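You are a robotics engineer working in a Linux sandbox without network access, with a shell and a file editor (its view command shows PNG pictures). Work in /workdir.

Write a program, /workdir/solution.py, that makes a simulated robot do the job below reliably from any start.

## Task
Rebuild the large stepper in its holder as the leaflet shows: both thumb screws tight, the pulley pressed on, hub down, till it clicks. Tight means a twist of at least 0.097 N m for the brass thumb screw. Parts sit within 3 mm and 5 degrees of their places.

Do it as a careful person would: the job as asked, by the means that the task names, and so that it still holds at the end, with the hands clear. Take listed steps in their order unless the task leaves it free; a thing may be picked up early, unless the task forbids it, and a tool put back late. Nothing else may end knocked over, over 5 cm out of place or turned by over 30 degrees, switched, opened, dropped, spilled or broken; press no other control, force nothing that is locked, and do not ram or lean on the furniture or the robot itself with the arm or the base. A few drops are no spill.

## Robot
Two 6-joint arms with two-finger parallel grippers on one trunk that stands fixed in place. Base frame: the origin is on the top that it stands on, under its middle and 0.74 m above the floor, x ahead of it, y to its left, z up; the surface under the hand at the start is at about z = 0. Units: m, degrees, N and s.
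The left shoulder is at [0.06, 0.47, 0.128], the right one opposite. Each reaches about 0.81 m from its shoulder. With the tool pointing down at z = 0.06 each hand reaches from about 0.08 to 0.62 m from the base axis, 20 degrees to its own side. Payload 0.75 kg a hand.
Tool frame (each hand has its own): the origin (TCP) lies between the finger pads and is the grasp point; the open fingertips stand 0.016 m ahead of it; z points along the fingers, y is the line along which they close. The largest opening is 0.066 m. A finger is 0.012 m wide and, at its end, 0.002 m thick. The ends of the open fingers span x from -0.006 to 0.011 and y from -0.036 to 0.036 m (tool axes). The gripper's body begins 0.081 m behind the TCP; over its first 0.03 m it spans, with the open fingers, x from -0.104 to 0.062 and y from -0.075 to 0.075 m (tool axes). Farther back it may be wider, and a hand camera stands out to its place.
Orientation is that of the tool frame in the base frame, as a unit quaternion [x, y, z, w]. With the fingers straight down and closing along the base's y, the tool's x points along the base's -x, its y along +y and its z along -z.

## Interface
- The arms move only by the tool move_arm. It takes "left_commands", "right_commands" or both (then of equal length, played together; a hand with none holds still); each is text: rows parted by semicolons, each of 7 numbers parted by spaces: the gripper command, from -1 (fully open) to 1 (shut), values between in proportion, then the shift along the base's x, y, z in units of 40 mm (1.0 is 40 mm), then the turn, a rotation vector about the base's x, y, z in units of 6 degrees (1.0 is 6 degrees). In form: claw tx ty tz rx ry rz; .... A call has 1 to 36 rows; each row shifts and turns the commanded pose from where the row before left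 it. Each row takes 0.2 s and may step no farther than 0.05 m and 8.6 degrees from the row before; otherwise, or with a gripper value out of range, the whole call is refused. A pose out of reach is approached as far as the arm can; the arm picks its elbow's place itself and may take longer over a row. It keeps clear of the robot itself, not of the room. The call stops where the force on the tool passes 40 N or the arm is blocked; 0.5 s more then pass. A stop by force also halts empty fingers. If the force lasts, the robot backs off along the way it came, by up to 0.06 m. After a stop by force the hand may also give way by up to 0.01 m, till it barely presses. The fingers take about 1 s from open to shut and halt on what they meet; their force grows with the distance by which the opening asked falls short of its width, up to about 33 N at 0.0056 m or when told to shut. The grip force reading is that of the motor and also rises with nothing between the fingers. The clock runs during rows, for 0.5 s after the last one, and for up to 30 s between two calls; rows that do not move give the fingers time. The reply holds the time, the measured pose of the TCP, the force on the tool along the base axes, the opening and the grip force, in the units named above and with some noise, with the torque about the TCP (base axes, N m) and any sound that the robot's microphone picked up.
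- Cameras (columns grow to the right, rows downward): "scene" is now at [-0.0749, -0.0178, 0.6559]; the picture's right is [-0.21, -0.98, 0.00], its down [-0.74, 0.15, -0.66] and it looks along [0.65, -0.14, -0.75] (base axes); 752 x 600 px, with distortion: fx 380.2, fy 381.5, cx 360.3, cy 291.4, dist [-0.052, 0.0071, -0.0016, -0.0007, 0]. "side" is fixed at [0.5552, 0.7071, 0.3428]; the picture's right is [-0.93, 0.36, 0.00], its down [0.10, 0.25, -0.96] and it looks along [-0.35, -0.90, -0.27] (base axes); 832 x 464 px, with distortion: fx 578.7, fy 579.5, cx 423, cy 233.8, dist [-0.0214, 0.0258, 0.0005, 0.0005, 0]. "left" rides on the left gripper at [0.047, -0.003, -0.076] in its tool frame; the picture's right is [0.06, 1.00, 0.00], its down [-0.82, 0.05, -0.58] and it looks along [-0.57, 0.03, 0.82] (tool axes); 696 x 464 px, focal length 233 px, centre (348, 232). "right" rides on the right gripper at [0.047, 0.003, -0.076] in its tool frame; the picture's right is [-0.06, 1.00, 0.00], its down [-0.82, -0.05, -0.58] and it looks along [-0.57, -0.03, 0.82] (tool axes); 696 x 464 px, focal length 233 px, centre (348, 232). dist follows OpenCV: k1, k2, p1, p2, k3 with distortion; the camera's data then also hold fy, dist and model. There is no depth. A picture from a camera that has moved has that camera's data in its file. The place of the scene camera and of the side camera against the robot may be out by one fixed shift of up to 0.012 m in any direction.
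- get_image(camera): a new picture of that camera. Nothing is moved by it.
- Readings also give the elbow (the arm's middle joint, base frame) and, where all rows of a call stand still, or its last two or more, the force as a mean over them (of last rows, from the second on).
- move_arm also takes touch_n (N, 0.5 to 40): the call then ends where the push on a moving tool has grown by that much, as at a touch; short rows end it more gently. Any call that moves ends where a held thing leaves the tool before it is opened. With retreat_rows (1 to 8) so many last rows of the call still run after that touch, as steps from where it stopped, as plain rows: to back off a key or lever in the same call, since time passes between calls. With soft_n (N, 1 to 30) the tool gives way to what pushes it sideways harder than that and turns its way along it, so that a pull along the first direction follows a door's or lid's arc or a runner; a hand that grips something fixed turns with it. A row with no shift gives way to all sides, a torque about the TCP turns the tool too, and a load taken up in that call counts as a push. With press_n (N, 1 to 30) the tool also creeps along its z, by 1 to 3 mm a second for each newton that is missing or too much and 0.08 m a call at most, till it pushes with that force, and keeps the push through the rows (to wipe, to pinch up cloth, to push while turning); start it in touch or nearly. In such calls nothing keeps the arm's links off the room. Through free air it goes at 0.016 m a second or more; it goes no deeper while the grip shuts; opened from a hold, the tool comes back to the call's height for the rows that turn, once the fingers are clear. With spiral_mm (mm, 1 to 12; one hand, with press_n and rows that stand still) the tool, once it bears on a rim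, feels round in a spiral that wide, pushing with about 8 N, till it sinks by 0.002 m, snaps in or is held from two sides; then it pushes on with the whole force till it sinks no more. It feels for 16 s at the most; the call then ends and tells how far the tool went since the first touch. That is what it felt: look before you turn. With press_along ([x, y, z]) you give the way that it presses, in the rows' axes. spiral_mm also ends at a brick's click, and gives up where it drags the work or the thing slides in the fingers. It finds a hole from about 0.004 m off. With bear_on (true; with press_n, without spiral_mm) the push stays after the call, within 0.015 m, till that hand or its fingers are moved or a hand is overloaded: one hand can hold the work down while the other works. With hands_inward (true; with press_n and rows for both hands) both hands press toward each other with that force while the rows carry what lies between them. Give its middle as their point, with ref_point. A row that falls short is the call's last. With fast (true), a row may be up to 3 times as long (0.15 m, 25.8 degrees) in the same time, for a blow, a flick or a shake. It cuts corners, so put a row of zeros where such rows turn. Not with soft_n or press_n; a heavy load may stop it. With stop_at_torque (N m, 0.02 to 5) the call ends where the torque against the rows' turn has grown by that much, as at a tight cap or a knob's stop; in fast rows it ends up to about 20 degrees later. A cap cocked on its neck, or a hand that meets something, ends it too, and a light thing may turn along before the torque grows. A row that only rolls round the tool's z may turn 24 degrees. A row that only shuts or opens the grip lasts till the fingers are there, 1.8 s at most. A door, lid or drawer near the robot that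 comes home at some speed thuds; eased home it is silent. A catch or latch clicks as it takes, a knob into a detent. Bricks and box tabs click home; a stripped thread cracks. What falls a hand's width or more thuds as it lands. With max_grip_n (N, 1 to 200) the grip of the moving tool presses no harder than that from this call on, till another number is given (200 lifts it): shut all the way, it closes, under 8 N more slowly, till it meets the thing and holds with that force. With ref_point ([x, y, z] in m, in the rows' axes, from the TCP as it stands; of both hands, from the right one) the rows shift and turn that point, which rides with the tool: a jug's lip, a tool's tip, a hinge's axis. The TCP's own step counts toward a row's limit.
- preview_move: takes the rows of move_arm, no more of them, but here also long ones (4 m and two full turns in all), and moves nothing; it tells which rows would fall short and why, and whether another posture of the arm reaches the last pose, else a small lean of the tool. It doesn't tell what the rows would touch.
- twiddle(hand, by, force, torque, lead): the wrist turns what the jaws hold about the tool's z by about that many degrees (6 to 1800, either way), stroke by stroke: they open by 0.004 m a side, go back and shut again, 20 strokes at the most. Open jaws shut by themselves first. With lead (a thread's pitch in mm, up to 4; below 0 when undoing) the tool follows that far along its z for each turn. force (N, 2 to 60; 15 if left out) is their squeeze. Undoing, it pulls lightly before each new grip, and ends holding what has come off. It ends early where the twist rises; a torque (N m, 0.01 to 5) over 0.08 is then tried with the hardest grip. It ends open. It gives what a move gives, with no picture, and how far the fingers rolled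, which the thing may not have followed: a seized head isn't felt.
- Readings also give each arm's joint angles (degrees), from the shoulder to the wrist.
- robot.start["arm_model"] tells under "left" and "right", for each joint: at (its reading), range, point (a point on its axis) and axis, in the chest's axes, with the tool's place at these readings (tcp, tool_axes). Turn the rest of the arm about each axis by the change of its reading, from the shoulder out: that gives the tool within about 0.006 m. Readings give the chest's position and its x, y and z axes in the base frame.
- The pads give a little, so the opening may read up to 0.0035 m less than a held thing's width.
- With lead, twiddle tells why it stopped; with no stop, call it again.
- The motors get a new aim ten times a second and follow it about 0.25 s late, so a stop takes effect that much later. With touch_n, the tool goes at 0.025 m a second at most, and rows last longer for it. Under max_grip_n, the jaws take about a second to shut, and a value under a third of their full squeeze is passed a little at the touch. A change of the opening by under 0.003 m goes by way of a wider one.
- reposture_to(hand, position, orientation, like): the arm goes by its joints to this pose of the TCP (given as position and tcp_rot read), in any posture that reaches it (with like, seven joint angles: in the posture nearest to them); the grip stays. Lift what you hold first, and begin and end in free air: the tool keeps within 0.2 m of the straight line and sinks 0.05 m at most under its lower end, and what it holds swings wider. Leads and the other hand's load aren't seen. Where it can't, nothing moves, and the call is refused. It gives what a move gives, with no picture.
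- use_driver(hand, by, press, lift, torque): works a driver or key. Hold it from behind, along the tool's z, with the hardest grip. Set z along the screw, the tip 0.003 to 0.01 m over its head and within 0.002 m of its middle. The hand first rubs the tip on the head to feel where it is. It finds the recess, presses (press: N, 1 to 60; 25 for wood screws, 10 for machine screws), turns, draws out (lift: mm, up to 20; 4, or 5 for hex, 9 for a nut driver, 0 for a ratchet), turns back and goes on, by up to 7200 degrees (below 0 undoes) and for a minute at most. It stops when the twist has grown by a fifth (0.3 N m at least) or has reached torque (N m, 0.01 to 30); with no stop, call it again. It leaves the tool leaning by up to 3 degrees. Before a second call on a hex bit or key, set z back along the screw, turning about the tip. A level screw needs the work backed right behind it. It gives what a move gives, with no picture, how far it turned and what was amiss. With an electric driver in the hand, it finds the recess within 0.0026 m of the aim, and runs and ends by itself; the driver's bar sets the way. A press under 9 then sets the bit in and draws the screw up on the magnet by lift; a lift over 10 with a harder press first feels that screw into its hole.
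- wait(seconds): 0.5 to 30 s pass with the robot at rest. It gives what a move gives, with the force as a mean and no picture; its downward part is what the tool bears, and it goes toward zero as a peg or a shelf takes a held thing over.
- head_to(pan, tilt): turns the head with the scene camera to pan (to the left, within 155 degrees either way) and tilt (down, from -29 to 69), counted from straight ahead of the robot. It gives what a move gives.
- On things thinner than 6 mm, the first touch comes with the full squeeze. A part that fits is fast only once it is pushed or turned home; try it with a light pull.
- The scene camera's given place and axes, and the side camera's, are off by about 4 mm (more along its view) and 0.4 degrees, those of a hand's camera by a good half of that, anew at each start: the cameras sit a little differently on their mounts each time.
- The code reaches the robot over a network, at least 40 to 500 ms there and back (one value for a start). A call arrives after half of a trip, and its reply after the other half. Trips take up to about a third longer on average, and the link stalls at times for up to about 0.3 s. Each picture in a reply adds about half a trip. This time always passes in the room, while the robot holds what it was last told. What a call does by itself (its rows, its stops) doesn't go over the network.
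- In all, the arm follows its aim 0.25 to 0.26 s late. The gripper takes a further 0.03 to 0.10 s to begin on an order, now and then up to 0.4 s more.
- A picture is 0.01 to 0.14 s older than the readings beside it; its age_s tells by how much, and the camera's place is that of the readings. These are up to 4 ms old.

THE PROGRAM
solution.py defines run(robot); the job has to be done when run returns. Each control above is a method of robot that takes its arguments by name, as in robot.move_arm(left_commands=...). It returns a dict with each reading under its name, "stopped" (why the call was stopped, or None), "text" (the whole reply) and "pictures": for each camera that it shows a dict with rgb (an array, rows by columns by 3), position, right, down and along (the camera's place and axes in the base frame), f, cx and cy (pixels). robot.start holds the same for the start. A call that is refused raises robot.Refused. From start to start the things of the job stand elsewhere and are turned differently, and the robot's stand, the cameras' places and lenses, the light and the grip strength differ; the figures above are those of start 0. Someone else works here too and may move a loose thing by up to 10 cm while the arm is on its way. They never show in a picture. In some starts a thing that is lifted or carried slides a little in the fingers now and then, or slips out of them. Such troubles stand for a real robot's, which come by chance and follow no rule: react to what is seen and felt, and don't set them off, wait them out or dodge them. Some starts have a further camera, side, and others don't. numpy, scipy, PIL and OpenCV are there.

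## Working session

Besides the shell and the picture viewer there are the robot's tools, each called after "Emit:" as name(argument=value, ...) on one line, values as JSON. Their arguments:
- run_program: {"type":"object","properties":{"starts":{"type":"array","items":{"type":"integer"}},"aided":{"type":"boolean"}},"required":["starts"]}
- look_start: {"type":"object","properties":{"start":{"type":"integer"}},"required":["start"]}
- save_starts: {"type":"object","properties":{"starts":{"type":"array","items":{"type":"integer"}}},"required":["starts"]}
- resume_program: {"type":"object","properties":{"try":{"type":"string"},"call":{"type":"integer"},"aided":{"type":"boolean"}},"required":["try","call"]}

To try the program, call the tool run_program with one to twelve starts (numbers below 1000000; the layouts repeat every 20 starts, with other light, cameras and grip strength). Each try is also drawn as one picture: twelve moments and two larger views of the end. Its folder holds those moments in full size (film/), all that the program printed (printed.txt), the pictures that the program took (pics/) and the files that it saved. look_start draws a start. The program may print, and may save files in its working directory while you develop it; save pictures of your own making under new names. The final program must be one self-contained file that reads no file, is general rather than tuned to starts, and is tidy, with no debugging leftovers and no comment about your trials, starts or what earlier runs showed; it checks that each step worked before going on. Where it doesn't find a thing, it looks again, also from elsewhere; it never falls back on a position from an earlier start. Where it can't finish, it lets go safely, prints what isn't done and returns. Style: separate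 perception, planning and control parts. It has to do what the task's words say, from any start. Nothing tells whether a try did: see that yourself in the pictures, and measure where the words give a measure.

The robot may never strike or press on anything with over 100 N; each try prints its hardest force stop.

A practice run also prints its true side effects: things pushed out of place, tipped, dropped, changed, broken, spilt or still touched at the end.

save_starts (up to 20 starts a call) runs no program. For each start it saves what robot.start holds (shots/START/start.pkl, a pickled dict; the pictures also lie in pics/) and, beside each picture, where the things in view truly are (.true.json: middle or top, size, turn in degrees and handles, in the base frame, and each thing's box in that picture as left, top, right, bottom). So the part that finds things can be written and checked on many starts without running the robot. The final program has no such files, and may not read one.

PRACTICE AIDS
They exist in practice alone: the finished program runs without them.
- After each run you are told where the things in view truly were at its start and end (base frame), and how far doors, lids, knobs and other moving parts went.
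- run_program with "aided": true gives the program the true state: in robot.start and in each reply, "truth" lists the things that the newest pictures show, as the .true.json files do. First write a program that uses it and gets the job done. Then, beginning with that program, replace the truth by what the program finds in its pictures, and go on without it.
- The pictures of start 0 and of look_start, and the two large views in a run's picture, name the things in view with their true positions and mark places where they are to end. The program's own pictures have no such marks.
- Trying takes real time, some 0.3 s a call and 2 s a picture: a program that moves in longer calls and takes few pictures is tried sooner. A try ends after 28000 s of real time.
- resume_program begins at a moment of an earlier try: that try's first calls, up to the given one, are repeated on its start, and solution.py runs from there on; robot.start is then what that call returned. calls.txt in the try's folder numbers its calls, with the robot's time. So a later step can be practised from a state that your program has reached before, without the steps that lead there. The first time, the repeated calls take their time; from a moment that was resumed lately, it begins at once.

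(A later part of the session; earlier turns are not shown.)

```bash
cd /workdir && ls && cat build.py && wc -l src/*.py
```

```text
build.py
dev
pics
runs
shots
solution.py
src
src_023
src_025
src_030
start0
trace.txt
v
import sys,glob,base64,zlib
mode=sys.argv[1] if len(sys.argv)>1 else 'dev'
parts=[open(f).read() for f in sorted(glob.glob('/workdir/src/*.py'))]
if mode!='final': parts=[p.replace('        best = int(np.argmax(merits))\n','        best = int(np.argmax(merits)); self.merits = merits\n') for p in parts]; parts.append(open('/workdir/dev/hooks.py').read())
for f in sys.argv[2:]: parts.append('\nRESUME=%r\n'%base64.b64encode(zlib.compress(open(f,'rb').read())).decode() if f.endswith('.pkl') else open(f).read())
open('/workdir/solution.py','w').write(''.join(parts)); compile(''.join(parts),'s','exec'); print('built',mode,sum(p.count('\n') for p in parts),'lines')
   113 src/a_geometry.py
   288 src/b_shapes.py
    48 src/c_kinematics.py
   205 src/d_edges.py
   192 src/e_belief.py
   210 src/f_eyes.py
   271 src/f_survey.py
   294 src/g_planning.py
   178 src/h_control.py
   613 src/j_job.py
  2412 total
```

```bash
cd /workdir && cat src/j_job.py
```

```text
# =============================================================================
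# The job, part 1: getting about, finding the parts and handling them
# =============================================================================
class Bench:
    """The robot at its table, with all that it believes about the things there."""

    def __init__(self, robot):
        self.robot, self.belief = robot, Belief()
        self.hands = [Hand(self.belief, name, robot.start) for name in ("left", "right")]
        self.arms = {hand: Arm(robot, hand) for hand in self.hands}
        self.things = [Thing(self.belief, kind)
                       for kind in (HOLDER, REAR_CAP, STATOR, ROTOR, FRONT_CAP, SCREW, SCREW, PULLEY)]
        self.holder, self.rear, self.stator, self.rotor, self.front, *self.screws, self.pulley = self.things
        self.eyes = Eyes(robot, self.belief, self.things)
        self.survey = Survey(robot, self.belief, self.things)
        self.parked, self.calibrated, self.sleeves = set(), set(), []
        self.motor_checked = False
        self.in_work = None     # the part last reached for
        for hand in self.hands:
            self.eyes.calibrate_mount(View(robot.start["pictures"][hand.name]), hand)

    # ---- where the parts belong ----
    def built(self):
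        """The holder and what sits in it, from the top down."""
        return [thing for thing in self.things[::-1] if thing.seated] + [self.holder]

    def guide(self, thing):
        return {REAR_CAP: self.holder, STATOR: self.rear, ROTOR: self.stator, FRONT_CAP: self.stator,
                SCREW: self.front, PULLEY: self.rotor}[thing.kind]

    def seat(self, thing, guide=None):
        guide = guide or self.guide(thing)
        while guide is not self.holder and not guide.seated:
            guide = self.guide(guide)
        across = SCREW_HOLES[self.screws.index(thing)] if thing.kind is SCREW else (0, 0)
        return guide.T @ pose(np.r_[across, thing.kind.seat - guide.kind.seat] * MM)

    def height(self, thing):
        """How far a part stands above its seat, in mm."""
        return (inverse(self.seat(thing)) @ thing.T)[2, 3] / MM

    def over_motor(self, thing):
        """Whether any of a part is over the holder's frame."""
        return np.abs(carry(inverse(self.holder.T) @ thing.T, np.vstack(thing.shape.skin))[:, :2]).max(axis=1).min() < 45 * MM

    def in_bore(self, thing):
        """Whether the stator is round a rotor's body or a screw's shank."""
        return (thing.kind in (ROTOR, SCREW) and self.stator.seated and self.height(thing) < thing.kind.gates[1] - 5
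                and np.linalg.norm((thing.T - self.seat(thing))[:2, 3]) < 5 * MM)

    def shake(self):
        """Allows that a touch has moved what is built."""
        for thing in self.built():
            thing.loosen(*{HOLDER: (0.15, 0.1), REAR_CAP: (1, 0.2), FRONT_CAP: (1, 1)}.get(thing.kind, (0, 0.3)))

    # ---- getting about ----
    def held_by(self, hand):
        return [thing for thing in self.things if thing.parent is hand]

    def obstacles(self, but=None):
        bodies = [(carry(thing.T, corners), 0.0 if thing.identified else 4 * MM)
                  for thing in self.things if thing.found and thing is not but and not thing.held for corners in thing.shape.skin]
        fixed = [carry(T, SLEEVE.skin[0]) for T in self.sleeves] + self.survey.clutter + [TRUNK]
        return Obstacles(bodies + [(corners, 0.0) for corners in fixed], self.survey.leaflet)

    def planner(self, thing):
        return Planner(self.hands, thing.kind, self.seat(thing), self.obstacles(but=thing), self.survey.places)

    def travel(self, hand, goal):
        self.parked.discard(hand)
        self.arms[hand].travel(goal, [carry(inverse(hand.T) @ thing.T, np.vstack(thing.shape.skin)) for thing in self.held_by(hand)])

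    def park(self, but=None):
        for hand in self.hands:
            if hand is not but and hand not in self.parked:
                side = np.sign(hand.linkage.shoulder[1])
                self.travel(hand, pose((0.33, 0.30 * side, 0.25)) @ tool_pose(-side * 30 * DEG, 0))
                self.parked.add(hand)

    def call_on(self, hand):
        """Clears the other hand away. A hand's first looks, and the first after a trouble, are at the motor."""
        self.park(but=hand)
        if hand not in self.calibrated or not self.motor_checked:
            self.check_motor(hand)
        return self.arms[hand]

    def nearest_hand(self, point):
        return min(self.hands, key=lambda hand: np.linalg.norm(point - hand.linkage.shoulder))

    # ---- looking ----
    def view(self, hand, point, distance, swings=range(-90, 91, 30), oblique=False):
        """Takes a hand's camera to where it sees a point. Gives whether it could."""
        goal, cost = plan_viewpoint(hand, point, distance + 0.08 * len(self.held_by(hand)), self.obstacles(), swings, oblique)
        if cost == np.inf:
            return False
        if not self.held_by(hand):
            self.arms[hand].claw = claw_for(FULL_OPENING)
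        self.travel(hand, goal)
        return True

    def watch(self, hand, things):
        """A look that has to show the first of the things. Gives those that it shows."""
        seen = self.eyes.look(hand, things)
        if things[0] not in seen:
            raise Trouble(f"the {things[0].kind.name} isn't where it should be")
        return seen

    def find(self, thing):
        """Looks over the table from the head, and then with each hand from several places, till the thing shows."""
        self.park()
        for pan in 0, 20, -20:
            if not thing.found:
                self.survey.from_head(pan)
        for x, y in itertools.product((0.27, 0.48), (0.05, -0.05, 0.25, -0.25)) if self.survey.leaflet else ():
            point = np.array([x, y, 0.0])
            hand = self.nearest_hand(point)
            if not thing.found:
                self.park(but=hand)
                if self.view(hand, point, 0.2):
                    self.survey.from_hand(self.eyes.picture(hand), hand)
        if not thing.found:
            self.survey.refuted.clear()
            thing.strayed = True
            raise Trouble(f"the {thing.kind.name} isn't to be seen")

    def inspect(self, hand, thing):
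        """Makes sure from close by of a thing that was seen from afar."""
        point = thing.middle
        point[2] = max(carry(thing.T, Z * 0.7 * thing.kind.height * MM)[2], BOARD_HEIGHT + 0.7 * thing.kind.height * MM)
        for swings, oblique, margin in (((-30, 0, 30), thing.kind is PULLEY, 0.02), ((30, 60, 90), True, 0.015),
                                        ((-30, -60, -90), True, 0.01), (range(-90, 91, 30), False, 0.0)):
            if self.view(hand, point, 0.075, swings, oblique) and self.eyes.identify(hand, thing, margin):
                return self.eyes.assume_level(thing)
        self.survey.refute(thing)
        raise Trouble(f"the {thing.kind.name} isn't where it was seen")

    def check_motor(self, hand):
        """Looks at what is built from several sides, which also shows the arm's errors."""
        built, seen = self.built(), set()
        middle = carry(self.holder.T, Z * MM * max(thing.kind.seat + thing.kind.height for thing in built) / 2)
        for swings, distance in ((-60, -45, -30), 0.15), ((30, 45, 60), 0.12), ((-15, 0, 15), 0.10):
            if self.view(hand, middle, distance, swings):
                seen.update(self.eyes.look(hand, built[::-1]))
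            missing = [] if self.held_by(hand) else [
                thing for k, thing in enumerate(built[:-1])
                if thing not in seen and (thing.kind is SCREW or not seen.intersection(built[:k]))]
            if hand in self.calibrated and self.holder in seen and not missing:
                break
        if self.holder not in seen:
            self.holder.lose()
            raise Trouble("the holder isn't where it was seen")
        self.holder.identified = self.motor_checked = True
        self.calibrated.add(hand)
        for thing in missing:
            self.doubt(thing)
        if missing:
            raise Trouble(f"the {missing[0].kind.name} has left its place")

    def doubt(self, thing):
        """A part is no longer known to be where it was. Over the motor it is looked for there first."""
        if not self.over_motor(thing):
            return thing.lose()
        in_bore, seat = self.in_bore(thing), self.seat(thing)
        if not (thing.held or in_bore):
            return thing.set_loose(thing.T, spread((4, 4, 8), 6))
        stops = [gate for gate in thing.kind.gates if 8 < gate < self.height(thing) + 3] + [0]
        thing.set_loose(seat @ pose(Z * stops[0] * MM) @ turn(Z * yaw_of(inverse(seat) @ thing.T)),
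                        spread((1, 1, 5), 1) if in_bore else spread((4, 4, 8), 6))
        thing.guises = [(thing.shape, pose(Z * (stop - stops[0]) * MM)) for stop in stops[1:]]

    # ---- taking and leaving ----
    def align(self, hand, work, goal, watched, across, along, enough=lambda: False):
        """Brings the frame work() to goal(), looks and corrects till it is within so many mm."""
        for _ in range(3):
            if enough():
                return
            self.arms[hand].bring(work(), goal())
            self.watch(hand, watched)
            error = to_twist(inverse(goal()) @ work())
            if np.linalg.norm(error[:2]) + abs(error[5]) * 15 * MM < across * MM and abs(error[2]) < along * MM:
                return

    def align_grip(self, hand, thing, grip, above, watched, across, along):
        touch = pose(grip.touch, thing.T[:3, :3].T)
        self.align(hand, lambda: hand.T @ inverse(grip.T) @ touch, lambda: raised(thing.T @ touch, above),
                   [thing, *watched], across, along)

    def reach_for(self, hand, thing, grip, opening, watched=()):
        """Comes down on a thing from above till it lies between the open fingers."""
        above = overhang(thing.shape, thing.T, thing.T @ grip.T) + 5 * MM
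        self.arms[hand].claw = claw_for(opening)
        self.travel(hand, raised(thing.T @ grip.T, above + 0.015))
        self.watch(hand, [thing, *watched])
        self.align_grip(hand, thing, grip, above, watched, 2.2, 4)
        self.align_grip(hand, thing, grip, 0.0, watched, 1.6, 1.5)

    def pick(self, thing, plan):
        hand, arm, kind = plan.hand, self.call_on(plan.hand), thing.kind
        self.in_work = thing
        self.reach_for(hand, thing, plan.grip, plan.grip.approach_opening)
        arm.set_opening(0)
        if abs(hand.opening - plan.grip.width + MM) > 4 * MM:
            raise Trouble(f"the fingers missed the {kind.name}")
        if thing.shape is SLEEVED_SCREW:
            self.sleeves.append(thing.T)
            thing.shape = kind.shape
        rest, touch = thing.T, carry(inverse(hand.T) @ thing.T, plan.grip.touch)
        thing.attach(hand, spread(1.2, 1.5))
        arm.slack.load, arm.heard = kind.mass, ""
        arm.move(raised(hand.T, (45 if kind is SCREW else 25) * MM), 0.008)
        thing.loosen(1, 2)
        self.check_hold(hand, thing)
        if kind is not SCREW and carry(hand.T, touch)[2] - carry(thing.T, plan.grip.touch)[2] > 5 * MM:
            self.set_down(hand, thing, rest)
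            raise Trouble(f"the {kind.name} has slid in the fingers")

    def check_hold(self, hand, thing, others=()):
        if hand.opening < 3 * MM:
            raise Trouble(f"the {thing.kind.name} has left the fingers")
        thing.guided = self.in_bore(thing)
        thing.loosen(0.2, 0.3)
        return self.watch(hand, [thing, *others])

    def let_go(self, hand, thing):
        """Opens the fingers and draws them clear of a thing."""
        arm = self.arms[hand]
        arm.slack.load = 0.0
        arm.relax()
        arm.set_opening(release_opening(hand.opening + MM))
        arm.move(raised(hand.T, overhang(thing.shape, thing.T, hand.T) + 0.02), 0.008)

    def set_down(self, hand, thing, goal):
        self.arms[hand].bring(thing.T, raised(goal, -4 * MM), 0.003, free=False)
        thing.attach(None, spread(2, 3))
        self.let_go(hand, thing)
        self.watch(hand, [thing])
        self.eyes.assume_level(thing)

    def put_down(self, hand, thing):
        """Leaves a held part where it can be taken again: on the table, or a screw in its sleeve."""
        putting = self.planner(thing).putting(hand, inverse(thing.T) @ hand.T, hand.opening)
        if putting:
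            goal, rim = putting[1], 0.0
        elif thing.kind is SCREW and self.sleeves:
            sleeve = self.sleeves.pop()
            goal, rim = standing(*sleeve[:3, 3], yaw_of(thing.T)), 34 * MM
        else:
            raise Trouble(f"there is no place to put the {thing.kind.name}")
        self.travel(hand, raised(goal, rim + 0.025) @ inverse(thing.T) @ hand.T)
        self.check_hold(hand, thing)
        self.align(hand, lambda: thing.T, lambda: raised(goal, rim + 0.008), [thing], 1.0 if rim else 3, 3)
        self.set_down(hand, thing, goal)
        thing.identified, thing.guises = False, []

    def abandon(self, hand, thing):
        """Lowers a held part, as it hangs, onto a free place and lets go."""
        corners, obstacles = carry(thing.T, np.vstack(thing.shape.skin)), self.obstacles()
        foot = np.r_[thing.middle[:2], corners[:, 2].min()]
        goal = min((pose(point - foot) @ hand.T for point, _ in self.survey.places if obstacles.clearance(point[None], 0.06) > 0.05),
                   key=lambda T: pose_cost(hand, T, 0.03, obstacles, hand.opening), default=pose(-Z * foot[2]) @ hand.T)
        self.travel(hand, raised(goal, 0.02))
        self.arms[hand].move(goal, 0.003, free=False)
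        thing.lose()
        self.let_go(hand, thing)

    def make_sure_of(self, thing):
        if not thing.found:
            self.find(thing)
        if not thing.identified:
            plan = self.planner(thing).transfer(thing.T)
            hand = plan.hand if plan else self.nearest_hand(thing.middle)
            self.call_on(hand)
            self.inspect(hand, thing)

    def shift(self, thing):
        """Moves a part to a better place on the table, and stands it up if that can be done."""
        if not thing.held:
            self.make_sure_of(thing)
            plan = self.planner(thing).relay(thing.T)
            if plan is None:
                raise Trouble(f"no hand can take the {thing.kind.name}")
            self.pick(thing, plan)
        self.put_down(thing.parent, thing)

    def recover(self):
        """Draws the hands back, with what they still hold, and looks over the table anew."""
        for hand, arm in self.arms.items():
            for thing in self.held_by(hand):
                arm.send([], still=6)
                thing.loosen(2, 3)
                if hand.opening < 3 * MM:
                    self.doubt(thing)
                    self.in_work = None
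            if not self.held_by(hand):
                arm.slack.load = 0.0
                if arm.claw > 0.99:
< truncated lines 299-320 >
...s have to show a twist

    def __init__(self, robot):
        super().__init__(robot)
        self.turns_left, self.twists, self.free_twists = {}, {}, {hand: [] for hand in self.hands}
        self.clicked = False
        self.setbacks = Counter()

    # ---- setting a part in ----
    def sits(self, thing):
        """Whether a part is down on its seat, and turned so that the screws can pass."""
        kind, off = thing.kind, inverse(self.seat(thing)) @ thing.T
        askew = abs(wrap(yaw_of(off), 2 * np.pi / kind.symmetry)) if kind.symmetry else 0.0
        return (abs(self.height(thing)) < (8 if kind is SCREW else np.clip(kind.gates[-1] / 2, 1.6, 3))
                and np.linalg.norm(off[:2, 3]) < 3 * MM and tilt_of(off) < 5 * DEG
                and askew < (1.8 if kind is STATOR else 4) * DEG and (self.clicked or kind is not PULLEY))

    def settle(self, thing, down=True):
        """Takes in that a part is in its place: level, within its play and, if it is down, at its height."""
        guide, seat, kind = self.guide(thing), self.seat(thing), thing.kind
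        lean, depth = 0.3 if kind in (ROTOR, SCREW) else 0.1, 0.1 if down and kind is not SCREW else 20
        thing.attach(guide, spread(0.3, 0.3) if down else spread((1, 1, 1.5), 1))
        yaw = yaw_of(inverse(seat) @ thing.T)
        thing.relabel(turn(-Z * (np.round(yaw / np.pi) * np.pi if kind.symmetry else yaw)))
        sitting = inverse(guide.T) @ seat @ turn(Z * yaw_of(inverse(seat) @ thing.T))
        self.belief.update(self.belief.get(thing), sitting, np.linalg.inv(spread((kind.play, kind.play, depth), (lean, lean, 1e3))))

    def lower(self, hand, thing, goal):
        """Lowers a held part towards a goal where it may meet something, and looks how far it got."""
        self.arms[hand].bring(thing.T, goal, 0.003, free=False)
        self.shake()
        self.check_hold(hand, thing, self.built())

    def pass_gate(self, hand, thing, gate, over):
        """Pecks at an opening till a held part has entered it; over(height, aside) gives poses on its axis."""
        inside = lambda: self.height(thing) < max(gate - 2.5, 1.3)
        lead = np.zeros(2)
        for peck in range(self.PECKS):
            search = 0.2 * peck * (peck > 1) * np.array([np.cos(2.4 * peck), np.sin(2.4 * peck)])
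            aside = lead + search
            if peck or gate == thing.kind.gates[0]:
                self.align(hand, lambda: thing.T, lambda: over(gate + 5, aside), [thing, *self.built()], 1.3, 3.5, inside)
            elif self.height(thing) > gate + 9:
                self.lower(hand, thing, over(gate + 4))
            if not inside():
                self.lower(hand, thing, over(gate - 6, aside))
            if not inside() and self.height(thing) < gate - 1.5 and tilt_of(inverse(self.seat(thing)) @ thing.T) < 1.5 * DEG:
                self.lower(hand, thing, over(gate - 9, aside))
            if inside():
                return
            off = inverse(self.seat(thing)) @ thing.T
            towards_free_side = np.clip(off[:2, 2] / (5 * DEG), -0.6, 0.6)
            lead = np.clip(lead + 0.35 * (search - off[:2, 3] / MM) + towards_free_side, -2, 2)
        raise Trouble(f"the {thing.kind.name} doesn't go in")

    def thread(self, screw):
        """Takes in that a screw passes through its hole in the front cap."""
        point = self.front.estimate().inverse() @ screw.estimate() @ pose(Z * (SCREW.gates[0] - 3 - self.height(screw)) * MM)
        miss = np.r_[np.array(SCREW_HOLES[self.screws.index(screw)]) * MM - point.T[:2, 3], 0]
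        if np.linalg.norm(miss) > 6 * MM:
            raise Trouble("the thumb screw isn't in its hole")
        self.belief.update(point, pose(miss) @ point.T, np.diag([1, 1, 0, 0, 0, 0]) / (0.4 * MM) ** 2)

    def pass_stator(self, hand, screw, yaw):
        """Steers the loose front cap, by the screw that is in it, till the stator's hole takes the screw."""
        gate, lead = SCREW.gates[1], np.zeros(3)
        over = lambda height: pose(lead) @ self.seat(screw, self.stator) @ pose(Z * height * MM) @ turn(Z * yaw)
        self.thread(screw)
        self.lower(hand, screw, over(gate + 5))
        for _ in range(2 * self.PECKS):
            self.thread(screw)
            if self.height(screw) < gate - 2.5:
                return
            around = self.stator.T[:3, :3] @ unit([1, -1, 0])
            askew = around * (around @ (self.seat(screw, self.stator) - self.seat(screw))[:3, 3])
            if np.linalg.norm(askew) < 0.6 * MM and self.height(screw) > gate + 1.5:
                lead = 0.5 * lead
                self.lower(hand, screw, over(gate - 8))
            else:
                lead = askew + unit(askew) * min(np.linalg.norm(askew), 0.7 * MM)
                self.lower(hand, screw, over(gate + 4))
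        raise Trouble("the thumb screw doesn't go into the stator")

    def press_home(self, hand, pulley, over):
        """Presses harder and harder till the click is heard."""
        for depth in 5, 9, 13, 17, 22:
            if "snap" not in self.arms[hand].heard:
                self.lower(hand, pulley, over(-depth))
        self.clicked = "snap" in self.arms[hand].heard

    def set_in(self, hand, thing, yaw):
        kind = thing.kind
        over = lambda height, aside=(0, 0): self.seat(thing) @ pose(np.r_[aside, height] * MM) @ turn(Z * yaw)
        self.travel(hand, over(kind.gates[0] + ARRIVAL) @ inverse(thing.T) @ hand.T)
        if len(self.check_hold(hand, thing, self.built())) < 2:
            raise Trouble("the holder isn't where it was")
        for gate in kind.gates[:1 if kind is SCREW else None]:
            self.pass_gate(hand, thing, gate, over)
        if kind is SCREW:
            self.pass_stator(hand, thing, yaw)
            for height in 20, 1:
                self.lower(hand, thing, over(height))
                self.thread(thing)
        elif kind is PULLEY:
            self.press_home(hand, thing, over)
        elif self.height(thing) > 1:
            self.lower(hand, thing, over(-5))

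    def install(self, thing):
        """Takes a part one move nearer to its seat: onto it, or else to where it can be taken well."""
        if not thing.held:
            self.make_sure_of(thing)
            if self.sits(thing):
                return self.settle(thing)
            plan = self.planner(thing).transfer(thing.T)
            if plan is None:
                self.setbacks[self.install, thing] += 0.5
                return self.shift(thing)
            self.pick(thing, plan)
        hand = thing.parent
        cost, yaw = self.planner(thing).setting(hand, inverse(thing.T) @ hand.T, hand.opening)
        if cost == np.inf or (thing.tries >= 2 and thing.kind is not SCREW):
            self.setbacks[self.install, thing] += 0.5
            return self.put_down(hand, thing)
        thing.tries += 1
        self.call_on(hand)
        self.in_work = thing
        self.set_in(hand, thing, yaw)
        thing.attach(None, spread(0.7, 1.0))
        if thing.kind in (ROTOR, SCREW):
            self.settle(thing, down=False)
        self.let_go(hand, thing)
        self.shake()
        self.watch(hand, [thing] + [other for other in self.built() if other is not thing])
        if not self.sits(thing):
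            thing.attach(None, 0.0)
            raise Trouble(f"the {thing.kind.name} isn't down on its seat")
        self.settle(thing)
        self.turns_left[thing] = self.RUN_DOWN
        self.twists.pop(thing, None)

    # ---- tightening ----
    def grip_head(self, hand, screw, stance, roll, squeeze):
        """Takes hold of a screw's head with the wrist rolled to that angle. The wrist rolls there above the shaft."""
        arm = self.arms[hand]
        roll -= hand.angles_for(screw.T @ twist_grip(*stance, 0.0).T)[5]
        grip = twist_grip(*stance, roll)
        back = hand.angles_for(screw.T @ grip.T)[5] - hand.angles[5]
        if np.linalg.norm((hand.T - screw.T @ grip.T)[:3, 3]) > 0.015:
            self.reach_for(hand, screw, grip, TWIST_OPENING, [self.front])
        else:
            if abs(back) > 5 * DEG:
                arm.move(raised(hand.T, 0.022), 0.008, still=0)
                arm.roll(back)
                self.align_grip(hand, screw, grip, 0.014, [self.front], 2.6, 6)
            self.align_grip(hand, screw, grip, 0.0, [self.front], 1.6, 2)
        arm.set_opening(0, squeeze)
        if abs(hand.opening - grip.width + MM) > 3 * MM:
            raise Trouble("the fingers missed the thumb screw")
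        arm.relax(sink=1 * MM)

    def leave_head(self, hand, screw):
        self.arms[hand].set_opening(TWIST_OPENING)
        self.belief.loosen(screw, spread((0, 0, 0.7), 0))
        self.shake()

    def run_down(self, hand, screw, stance):
        """Spins a screw in with long strokes. The grip is light, so that it slips once the head is down."""
        arm = self.arms[hand]
        while self.turns_left[screw] > 30 * DEG:
            stroke = min(self.STROKE, self.turns_left[screw])
            self.grip_head(hand, screw, stance, -self.STROKE / 2, 10)
            self.turns_left[screw] -= stroke
            arm.roll(stroke - 2 * arm.FEEL)
            self.free_twists[hand] += [arm.feel(), arm.feel()]
            self.leave_head(hand, screw)

    def firm_turn(self, hand, screw, stance):
        """One hard grip, turned in short steps. Gives the screw's twist over each three steps in a row."""
        self.grip_head(hand, screw, stance, hand.angles[5] if hand.angles[5] < 50 * DEG else -self.STROKE / 2, 200)
        gripped, torques = hand.T[:3, 3], []
        while len(torques) < 3 or (len(torques) < 16 and np.linalg.norm(hand.T[:3, 3] - gripped) < 2.5 * MM):
            torques.append(self.arms[hand].feel())
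        self.leave_head(hand, screw)
        return np.convolve(torques, np.ones(3) / 3, "valid") - np.median(self.free_twists[hand] or [0.1])

    def tighten(self, screw):
        """Runs a screw down, then turns it with hard grips till it has put up the twist asked for time and again."""
        plan = plan_twist(self.hands, screw, self.obstacles(but=screw))
        if plan is None:
            raise Trouble("no hand can turn the thumb screw")
        _, hand, *stance = plan
        arm, felt = self.call_on(hand), [0.0] * self.PROOFS
        self.turns_left.setdefault(screw, 0.0)
        self.run_down(hand, screw, stance)
        for grips_left in range(10)[::-1]:
            felt = sorted([*felt, *self.firm_turn(hand, screw, stance)])[-self.PROOFS:]
            if felt[0] >= (self.TIGHT if grips_left else self.RESISTING):
                self.twists[screw] = np.mean(felt)
                return arm.move(raised(hand.T, 0.03), 0.008)
            if felt[-1] < self.RESISTING and self.height(screw) > 1.3:
                self.turns_left[screw] = (self.height(screw) - 0.7) / self.PITCH * 2 * np.pi
                break
        raise Trouble("the thumb screw doesn't get tight")

    # ---- the closed motor ----
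    def leans(self):
        """Whether it has been rocked onto the rim of the holder's frame."""
        return self.front.seated and tilt_of(self.rear.T) > 2 * DEG

    def review(self, holder):
        """Checks it after a trouble and at the end."""
        hand = self.nearest_hand(holder.middle)
        self.park(but=hand)
        if self.view(hand, self.front.middle, 0.11) and self.eyes.rocked(hand, holder, self.rear, self.front) and not self.leans():
            self.settle(self.rear)
        self.check_motor(hand)

    def straighten(self, front):
        """Takes it low down, reaching past the front cap, and slides its foot off the rim."""
        down = -Z * 30 * MM
        low_grips = [Grip(pose(down) @ grip.T, grip.touch + down, grip.width) for grip in grips(FRONT_CAP, front.T)]
        plan = cheapest(self.planner(front).takings(front.T, low_grips))
        if plan is None:
            raise Trouble("no hand can straighten the motor")
        hand, arm = plan.hand, self.call_on(plan.hand)
        self.reach_for(hand, front, plan.grip, FULL_OPENING, [self.stator])
        arm.set_opening(0, 10)
        low_side = unit(front.T[:3, 2] * [1, 1, 0])
        arm.move(pose((5 * low_side - 3 * Z) * MM) @ hand.T, 0.002, free=False)
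        self.let_go(hand, front)
        self.belief.loosen(self.rear, ROCKING)
        self.settle(self.rear)
        self.shake()
        self.motor_checked = False

    # ---- the order of things ----
    def steps_left(self):
        """The steps that aren't done, in the leaflet's order, each as a method and its part."""
        return ([(self.straighten, self.front)] * bool(self.leans())
                + [(self.install, thing) for thing in self.things[1:-1] if not thing.seated]
                + [(self.tighten, screw) for screw in self.screws if screw not in self.twists or not screw.seated]
                + [(self.install, self.pulley)] * (not self.pulley.seated))

    def next_step(self):
        if not self.holder.found:
            return self.find, self.holder
        if self.front.seated and not self.motor_checked:
            return self.review, self.holder
        steps = self.steps_left()
        if not steps:
            return None
        in_the_way = [thing for thing in self.things[1:] if thing is not steps[0][1]
                      and thing.found and not thing.seated and (thing.held or self.over_motor(thing))]
        return (self.shift, in_the_way[0]) if in_the_way else steps[0]

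    def attempt(self, method, *arguments):
        try:
            method(*arguments)
        except Exception as trouble:    # a Trouble, a refused call or a fit that fell apart
            print("Trouble:", trouble)
            return False
        return True

    def run(self):
        fine = True
        while (step := self.next_step()) and self.setbacks[step] < self.TRIES:
            left = len(self.steps_left())
            fine = self.attempt(*step) if fine else self.attempt(self.recover)
            self.setbacks[step] += 0.1 if fine else 1
            self.motor_checked &= not left or bool(self.steps_left())
        self.wind_up()

    def wind_up(self):
        """Leaves nothing in the hands, draws them clear and tells what isn't done."""
        for hand in self.hands:
            for thing in self.held_by(hand):
                for way in self.put_down, self.abandon:
                    if thing.held:
                        self.attempt(way, hand, thing)
                if thing.held:
                    thing.lose()
            if self.arms[hand].claw > 0.99:
                self.attempt(self.arms[hand].set_opening, release_opening(hand.opening + 0.005))
        self.attempt(self.park)
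        for method, thing in self.steps_left():
            print(f"Not done: {method.__name__} the {thing.kind.name}.")
        for twist in self.twists.values():
            if twist < self.TIGHT:
                print(f"A thumb screw is down, but its twist read only {twist:.3f} N m.")


def run(robot):
    Job(robot).run()
```

```bash
cd /workdir && diff -r src src_030 && python build.py final && grep -nE "open\(|pickle|import |truth|dbg|debug|print\(|TODO|start[0-9]" solution.py; awk 'length>130' solution.py | wc -l; awk '{ if (length>m) m=length } END {print m}' solution.py; sed -n 1,60p solution.py; cat dev/x_inj.py
```

```text
built final 2412 lines
1:import functools
2:import itertools
3:from collections import Counter
4:from dataclasses import dataclass, field
6:import cv2
7:import numpy as np
8:from scipy.spatial import ConvexHull, cKDTree
9:from scipy.spatial.transform import Rotation
2379:            print("Trouble:", trouble)
2405:            print(f"Not done: {method.__name__} the {thing.kind.name}.")
2408:                print(f"A thumb screw is down, but its twist read only {twist:.3f} N m.")
13
135
import functools
import itertools
from collections import Counter
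from dataclasses import dataclass, field

import cv2
import numpy as np
from scipy.spatial import ConvexHull, cKDTree
from scipy.spatial.transform import Rotation

# =============================================================================
# Geometry. A pose is a 4x4 matrix; a twist is (shift in m, turn in rad).
# =============================================================================
MM = 1e-3
DEG = np.pi / 180
X, Y, Z = np.eye(3)


def pose(at=(0, 0, 0), axes=None):
    T = np.eye(4)
    T[:3, 3] = at
    if axes is not None:
        T[:3, :3] = axes
    return T


def turn(vector):
    """The pose that turns about the origin by a rotation vector."""
    return pose(axes=cv2.Rodrigues(np.asarray(vector, float))[0])


def inverse(T):
    return pose(-T[:3, :3].T @ T[:3, 3], T[:3, :3].T)


def carry(T, points):
    return np.asarray(points) @ T[:3, :3].T + T[:3, 3]


def rotation_vector(R):
    return Rotation.from_matrix(R[:3, :3]).as_rotvec()


def from_twist(twist):
    return pose(twist[:3]) @ turn(twist[3:])


def to_twist(T):
    return np.r_[T[:3, 3], rotation_vector(T)]


def cross_matrix(v):
    return np.array([[0, -v[2], v[1]], [v[2], 0, -v[0]], [-v[1], v[0], 0]])


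def adjoint(T):
    """Maps a twist given in the frame T to the same twist in T's parent frame."""
    R = T[:3, :3]
    return np.block([[R, cross_matrix(T[:3, 3]) @ R], [np.zeros((3, 3)), R]])


# dev only: opens the fingers in mid-air once for some parts, to practise getting over a drop
_NAMES = {HOLDER: 'motor holder', REAR_CAP: 'rear end cap', STATOR: 'wound stator', ROTOR: 'toothed rotor', FRONT_CAP: 'front end cap', SCREW: 'brass thumb screw', PULLEY: 'blue belt pulley'}
_X = {}
def _truth(thing):
    return [(np.round(np.array(t['centre']) * 1e3).tolist(), t['tilt']) for t in REC.truth.get(_NAMES[thing.kind], [])]
_set_in = Job.set_in
def _x_set_in(job, hand, thing, yaw):
    if not _X:
        rng = _X['rng'] = np.random.default_rng(int(job.robot.start['pictures']['scene']['rgb'].sum()) % 100000)
        _X['v'] = [[job.rear, job.front][rng.integers(2)], [job.rotor, job.screws[rng.integers(2)]][rng.integers(2)]] + [job.pulley] * (rng.random() < .6)
    if thing not in _X['v']: return _set_in(job, hand, thing, yaw)
    _X['v'].remove(thing); rng = _X['rng']; hold = inverse(thing.T) @ hand.T; arm = job.arms[hand]
    goal = job.seat(thing) @ pose(Z * (thing.kind.gates[0] + ARRIVAL) * MM) @ turn(Z * yaw) @ hold; lo = 0.25
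    if (thing.kind.symmetry or thing.kind is PULLEY) and rng.random() < 0.65:
        opts = []
        for _ in range(400):
            T = pose((rng.uniform(.24, .42), rng.uniform(-.2, .2), .15)) @ tool_pose(rng.uniform(0, 6.28), rng.uniform(-1, 1) * 1.2) @ turn(Z * rng.uniform(0, 6.28))
            if np.linalg.norm((T - job.holder.T)[:2, 3]) > .11 and strain(hand, T) < 3 and job.survey.leaflet.clearance(carry(T, np.vstack(gripper_points(.066)))).min() > .02: opts.append((tilt_of(T @ inverse(hold)), T))
        if opts: goal = max(opts, key=lambda o: o[0])[1]; lo = 0.85
    def cut(rows, **o):
        k = int(len(rows) * rng.uniform(lo, 0.9)); rows = rows[:k + 2]
        for a in range(0, len(rows), 36):
            text = "; ".join(" ".join(f"{v:.5f}" for v in (arm.claw if a + i < k else -1, *row)) for i, row in enumerate(rows[a:a + 36]))
            arm.note(job.robot.move_arm(**{hand.name + "_commands": text}))
        arm.aim = arm.aim; arm.guess_aim(); raise Trouble('X dropped the ' + thing.kind.name)
    arm.play = cut
    try: job.travel(hand, goal)
    finally: del arm.play
Job.set_in = _x_set_in
hook(Eyes, 'identify', after=lambda r, eyes, hand, thing, margin: say('   TRUE', _truth(thing)))
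hook(Bench, 'put_down', after=lambda r, job, hand, thing: say('   TRUE', _truth(thing)))
```

```bash
cd /workdir && sed -n 296,324p src/j_job.py; cat dev/hooks.py
```

```text
            if not self.held_by(hand):
                arm.slack.load = 0.0
                if arm.claw > 0.99:
                    arm.set_opening(release_opening(hand.opening + 0.005))
            if hand not in self.parked:
                arm.move(raised(hand.T, 0.04), 0.006)
        if self.in_work and self.in_work.found and not self.in_work.parent:
            self.doubt(self.in_work)
        self.in_work, self.motor_checked = None, False
        self.park()
        self.survey.from_head(0)


# =============================================================================
# The job, part 2: building the motor
# =============================================================================
class Job(Bench):
    TRIES = 10                  # at each step
    PECKS = 8                   # at each gate
    PITCH = 0.8                 # mm, of a thumb screw
    RUN_DOWN = 2240 * DEG       # takes a screw that rests on its thread just down to the cap
    STROKE = 320 * DEG
    TIGHT = 0.097               # N m
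    RESISTING = 0.06            # a twist that no free screw shows
    PROOFS = 10                 # so many of the noisy readings have to show a twist

    def __init__(self, robot):
        super().__init__(robot)
        self.turns_left, self.twists, self.free_twists = {}, {}, {hand: [] for hand in self.hands}

# ---------------- dev hooks (never in the final file) ----------------
import pickle, time, traceback, functools, io, base64, zlib
np.set_printoptions(precision=2, suppress=True, linewidth=220)
U6 = np.r_[[MM]*3, [DEG]*3]
OUT = open('trace.txt', 'w'); RESUME = None
class Rec:
    def __init__(s, robot):
        s._r = robot; s.start = robot.start; s.Refused = robot.Refused; s.log = []; s.truth = {}; s.t = 0; s.dbg = []
        s._note('start', {}, robot.start)
    def _note(s, name, kw, r):
        n = len(s.log); e = dict(r); e['pictures'] = {}
        for c, p in r['pictures'].items():
            e['pictures'][c] = {k: v for k, v in p.items() if k != 'rgb'}
            if SAVE: cv2.imwrite('im%03d_%s.png' % (n, c), np.asarray(p['rgb'])[..., ::-1])
        e['call'] = name; e['kw'] = kw; s.log.append(e); s.t = r.get('t', s.t)
        if r.get('truth'):
            s.truth = {}
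            for t in r['truth']: s.truth.setdefault(t['name'], []).append(t)
        if r.get('stopped'): say('STOP', r['stopped'][:250])
        extra = [l for l in r.get('text', '').split('\n') if l and not l.startswith(('t:', 'left', 'right', 'chest', 'head', 'truth', 'stopped'))]
        extra += [l for l in r.get('text', '').split('\n') if l.startswith(('left ', 'right ')) and 'joints allow' not in l]
        if extra and name != 'get_image' and name != 'start': say('TEXT', extra)
    def __getattr__(s, name):
        if name.startswith('__'): raise AttributeError(name)
        def f(**kw):
            r = getattr(s._r, name)(**kw); s._note(name, kw, r); return r
        return f
REC = None; SAVE = True; JOB = None
def say(*a): print('[%3d %4.0f]' % ((len(REC.log) - 1, REC.t) if REC else (0, 0)), *a, flush=True, file=OUT)
def hook(cls, name, before=None, after=None):
    if not hasattr(cls, name): return
    f = getattr(cls, name)
    @functools.wraps(f)
    def g(*a, **k):
        if before: before(*a, **k)
        r = f(*a, **k)
        if after: after(r, *a, **k)
        return r
    setattr(cls, name, g)
def off_seat(thing, T):
    rel = inverse(JOB.seat(thing)) @ T; y = yaw_of(rel)
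    return to_twist(rel @ turn(-Z * (np.round(y / np.pi) * np.pi if thing.kind.symmetry else y))) / U6
def _acc(eyes, hand, thing, fit):
    seen = hand.camera().inverse() @ thing.estimate()
    rel = ''
    try:
        e = off_seat(thing, hand.camera().T @ fit.T)
        if np.linalg.norm(e[:2]) < 20: rel = ' seat%s' % np.round(e, 1)
    except Exception: pass
    if fit.visible > 0: say('   %s %-13s sup %.2f vis %3.0f sur %.1f %s d%s%s' % (hand.name[0], thing.kind.name, fit.support, fit.visible, fit.surprise, 'ok ' if merit(fit) >= Eyes.CONVINCING else 'meh' if merit(fit) >= Eyes.PASSABLE and fit.visible > 40 else 'BAD', np.round(to_twist(inverse(seen.T) @ fit.T) / U6, 1), rel))
    REC.dbg.append(dict(n=len(REC.log) - 1, cam=hand.name, kind=thing.kind.name, T=fit.T, prior=seen.T, cov=eyes.belief.covariance(seen), sup=fit.support, tool=inverse(hand.camera().T) @ hand.T, opening=hand.opening,
                        others=[(o.kind.name, inverse(hand.camera().T) @ o.T) for o in eyes.things if o.found and o is not thing]))
hook(Eyes, 'accept', before=_acc)
def _sent(r, arm, *a, **k):
    say(' move %s pos %s lag %s F %s open %.1f' % (arm.hand.name[0], np.round(arm.hand.T[:3, 3] * 1e3, 1), (arm.linkage.solve(arm.aim) - arm.hand.angles) / DEG, arm.reading('contact_force'), arm.hand.opening * 1e3))
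hook(Arm, 'send', after=_sent)
def _followed(r, arm, targets, still=1, **k):
    step = still * MM; G = arm.hand.pose_for(targets[-1]); T = arm.hand.T; b = unit((G[:3, 3] - arm.linkage.shoulder) * [1, 1, 0]); d = (carry(T, Z * .017) - carry(G, Z * .017)) / MM
    say('  miss %s step %.0f free %d rad %.1f tan %.1f z %.1f turn %.2f' % (arm.hand.name[0], step / MM, k.get('free', True), d @ b, d @ np.cross(Z, b), d[2], np.linalg.norm(rotation_vector(T @ inverse(G))) / DEG))
hook(Arm, 'follow_angles', after=_followed)
hook(Arm, 'roll', after=lambda r, arm, angle, *a, **k: say('ROLL %.0f twist %.3f lag %s pos %s open %.1f grip %.1f F %s' % (angle / DEG, -float(arm.reading('wrist_torque') @ arm.hand.T[:3, 2]), (arm.linkage.solve(arm.aim) - arm.hand.angles) / DEG, np.round(arm.hand.T[:3, 3] * 1e3, 1), arm.hand.opening * 1e3, arm.reading('grasp_force'), arm.reading('contact_force'))))
def _pick(job, thing, p):
    say('PICK', thing.kind.name, p.hand.name, 'at', np.round(thing.T[:3, 3] * 1e3), 'tilt %.0f slant %.0f/%.0f cost %.2f' % (tilt_of(thing.T) / DEG, slant(thing.T @ p.grip.T) / DEG, slant(p.grip.T) / DEG, p.cost), np.round(p.hand.angles_for(thing.T @ p.grip.T) / DEG))
hook(Bench, 'pick', before=_pick)
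hook(Survey, 'take', after=lambda r, sv, thing, found, camera: say('SURVEY', thing.kind.name, np.round(thing.middle * 1e3), 'tilt %.0f yaw %.0f score %.2f guises %d' % (tilt_of(thing.T) / DEG, yaw_of(thing.T) / DEG, found[0].score, len(thing.guises))))
hook(Survey, 'from_head', after=lambda r, sv, pan: say('HEAD', pan, 'leaflet', sv.leaflet and (np.round(sv.leaflet.T[:2, 3], 3), round(yaw_of(sv.leaflet.T) / DEG)), 'places', len(sv.places), 'clutter', len(sv.clutter)))
hook(Eyes, 'identify', after=lambda r, eyes, hand, thing, margin: say('IDENT', thing.kind.name, r, thing.identified, np.round(thing.middle * 1e3), 'tilt %.0f yaw %.0f' % (tilt_of(thing.T) / DEG, yaw_of(thing.T) / DEG), getattr(eyes, 'merits', '')))
hook(Job, 'firm_turn', after=lambda r, job, hand, screw, stance: say('FIRM %s free %.3f height %.1f tilt %.0f' % (np.round(r, 2).tolist(), np.median(job.free_twists[hand] or [0]), job.height(screw), stance[1] / DEG)))
hook(Bench, 'put_down', after=lambda r, job, hand, thing: say('PUT', thing.kind.name, np.round(thing.middle * 1e3), 'tilt %.1f' % (tilt_of(thing.T) / DEG)))
hook(Job, 'lower', after=lambda r, job, hand, thing, goal, *a, **k: say('LOWER', thing.kind.name, 'to', np.round(off_seat(thing, goal)[:3], 1), 'got', np.round(off_seat(thing, thing.T), 1)))
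hook(Job, 'settle', before=lambda job, thing, *a, **k: say('SETTLE', thing.kind.name, np.round(off_seat(thing, thing.T), 1)))
for _c in (Bench, Job):
    for _n in [n for n in vars(_c) if n in ('install', 'inspect', 'set_in', 'let_go', 'tighten', 'press_home', 'put_down', 'recover', 'shift', 'find', 'check_motor', 'doubt', 'wind_up', 'review', 'straighten')]:
        hook(_c, _n, before=lambda *a, _n=_n, **k: say('==', _n, [x.kind.name for x in a if isinstance(x, Thing)]))
hook(Eyes, 'rocked', after=lambda r, eyes, hand, holder, foot, top: say('ROCKED', r, np.round(off_seat(foot, foot.T), 1)))
hook(Trouble, '__init__', before=lambda t, *a: say('TROUBLE', *a))
class _P(pickle.Pickler):
    def persistent_id(s, o):
        if o is REC: return 'REC'
        if o is REC.start: return 'START'
        if isinstance(o, (type, Kind)): return next((k for k, v in globals().items() if v is o), None)
class _U(pickle.Unpickler):
    def persistent_load(s, k): return REC.start if k == 'START' else globals()[k]
def _check(job, *a):
    with open('check%03d.pkl' % (len(REC.log) - 1), 'wb') as f: _P(f).dump({k: v for k, v in vars(job).items() if k != 'setbacks'})
hook(Job, 'attempt', before=_check)
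_attempt = Job.attempt
def _loud(job, method, *a):
    def m(*a):
        try: method(*a)
        except Trouble: raise
        except Exception: say('CRASH', traceback.format_exc()); print('CRASH', traceback.format_exc()[-500:]); raise
    return _attempt(job, m, *a)
Job.attempt = _loud
_init = Job.__init__
def _new(job, robot):
    global JOB; JOB = job
    if RESUME: vars(job).update(_U(io.BytesIO(zlib.decompress(base64.b64decode(RESUME)))).load()); job.setbacks = Counter(); [setattr(t, 'shape', SLEEVED_SCREW if len(t.shape.skin) > len(t.kind.shape.skin) else t.kind.shape) for t in job.things]
    else: _init(job, robot)
Job.__init__ = _new
_run = run
def run(robot):
    global REC
    REC = Rec(robot); t0 = time.time()
    try: _run(REC)
    except Exception: say(traceback.format_exc()); print(traceback.format_exc()[-600:])
    finally:
        if SAVE: pickle.dump((REC.log, REC.dbg), open('log.pkl', 'wb'))
        for h in JOB.hands: say(h.name, 'offsets', JOB.belief.values[h.name, 'offsets'] / DEG, 'slack', JOB.arms[h].slack.state[6:] / DEG)
        print('END left %d twists %s calls %d robot %.0f s real %.0f s cpu %.0f s' % (len(JOB.steps_left()), np.round(list(JOB.twists.values()), 3).tolist(), len(REC.log), REC.t, time.time() - t0, time.process_time()))
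```

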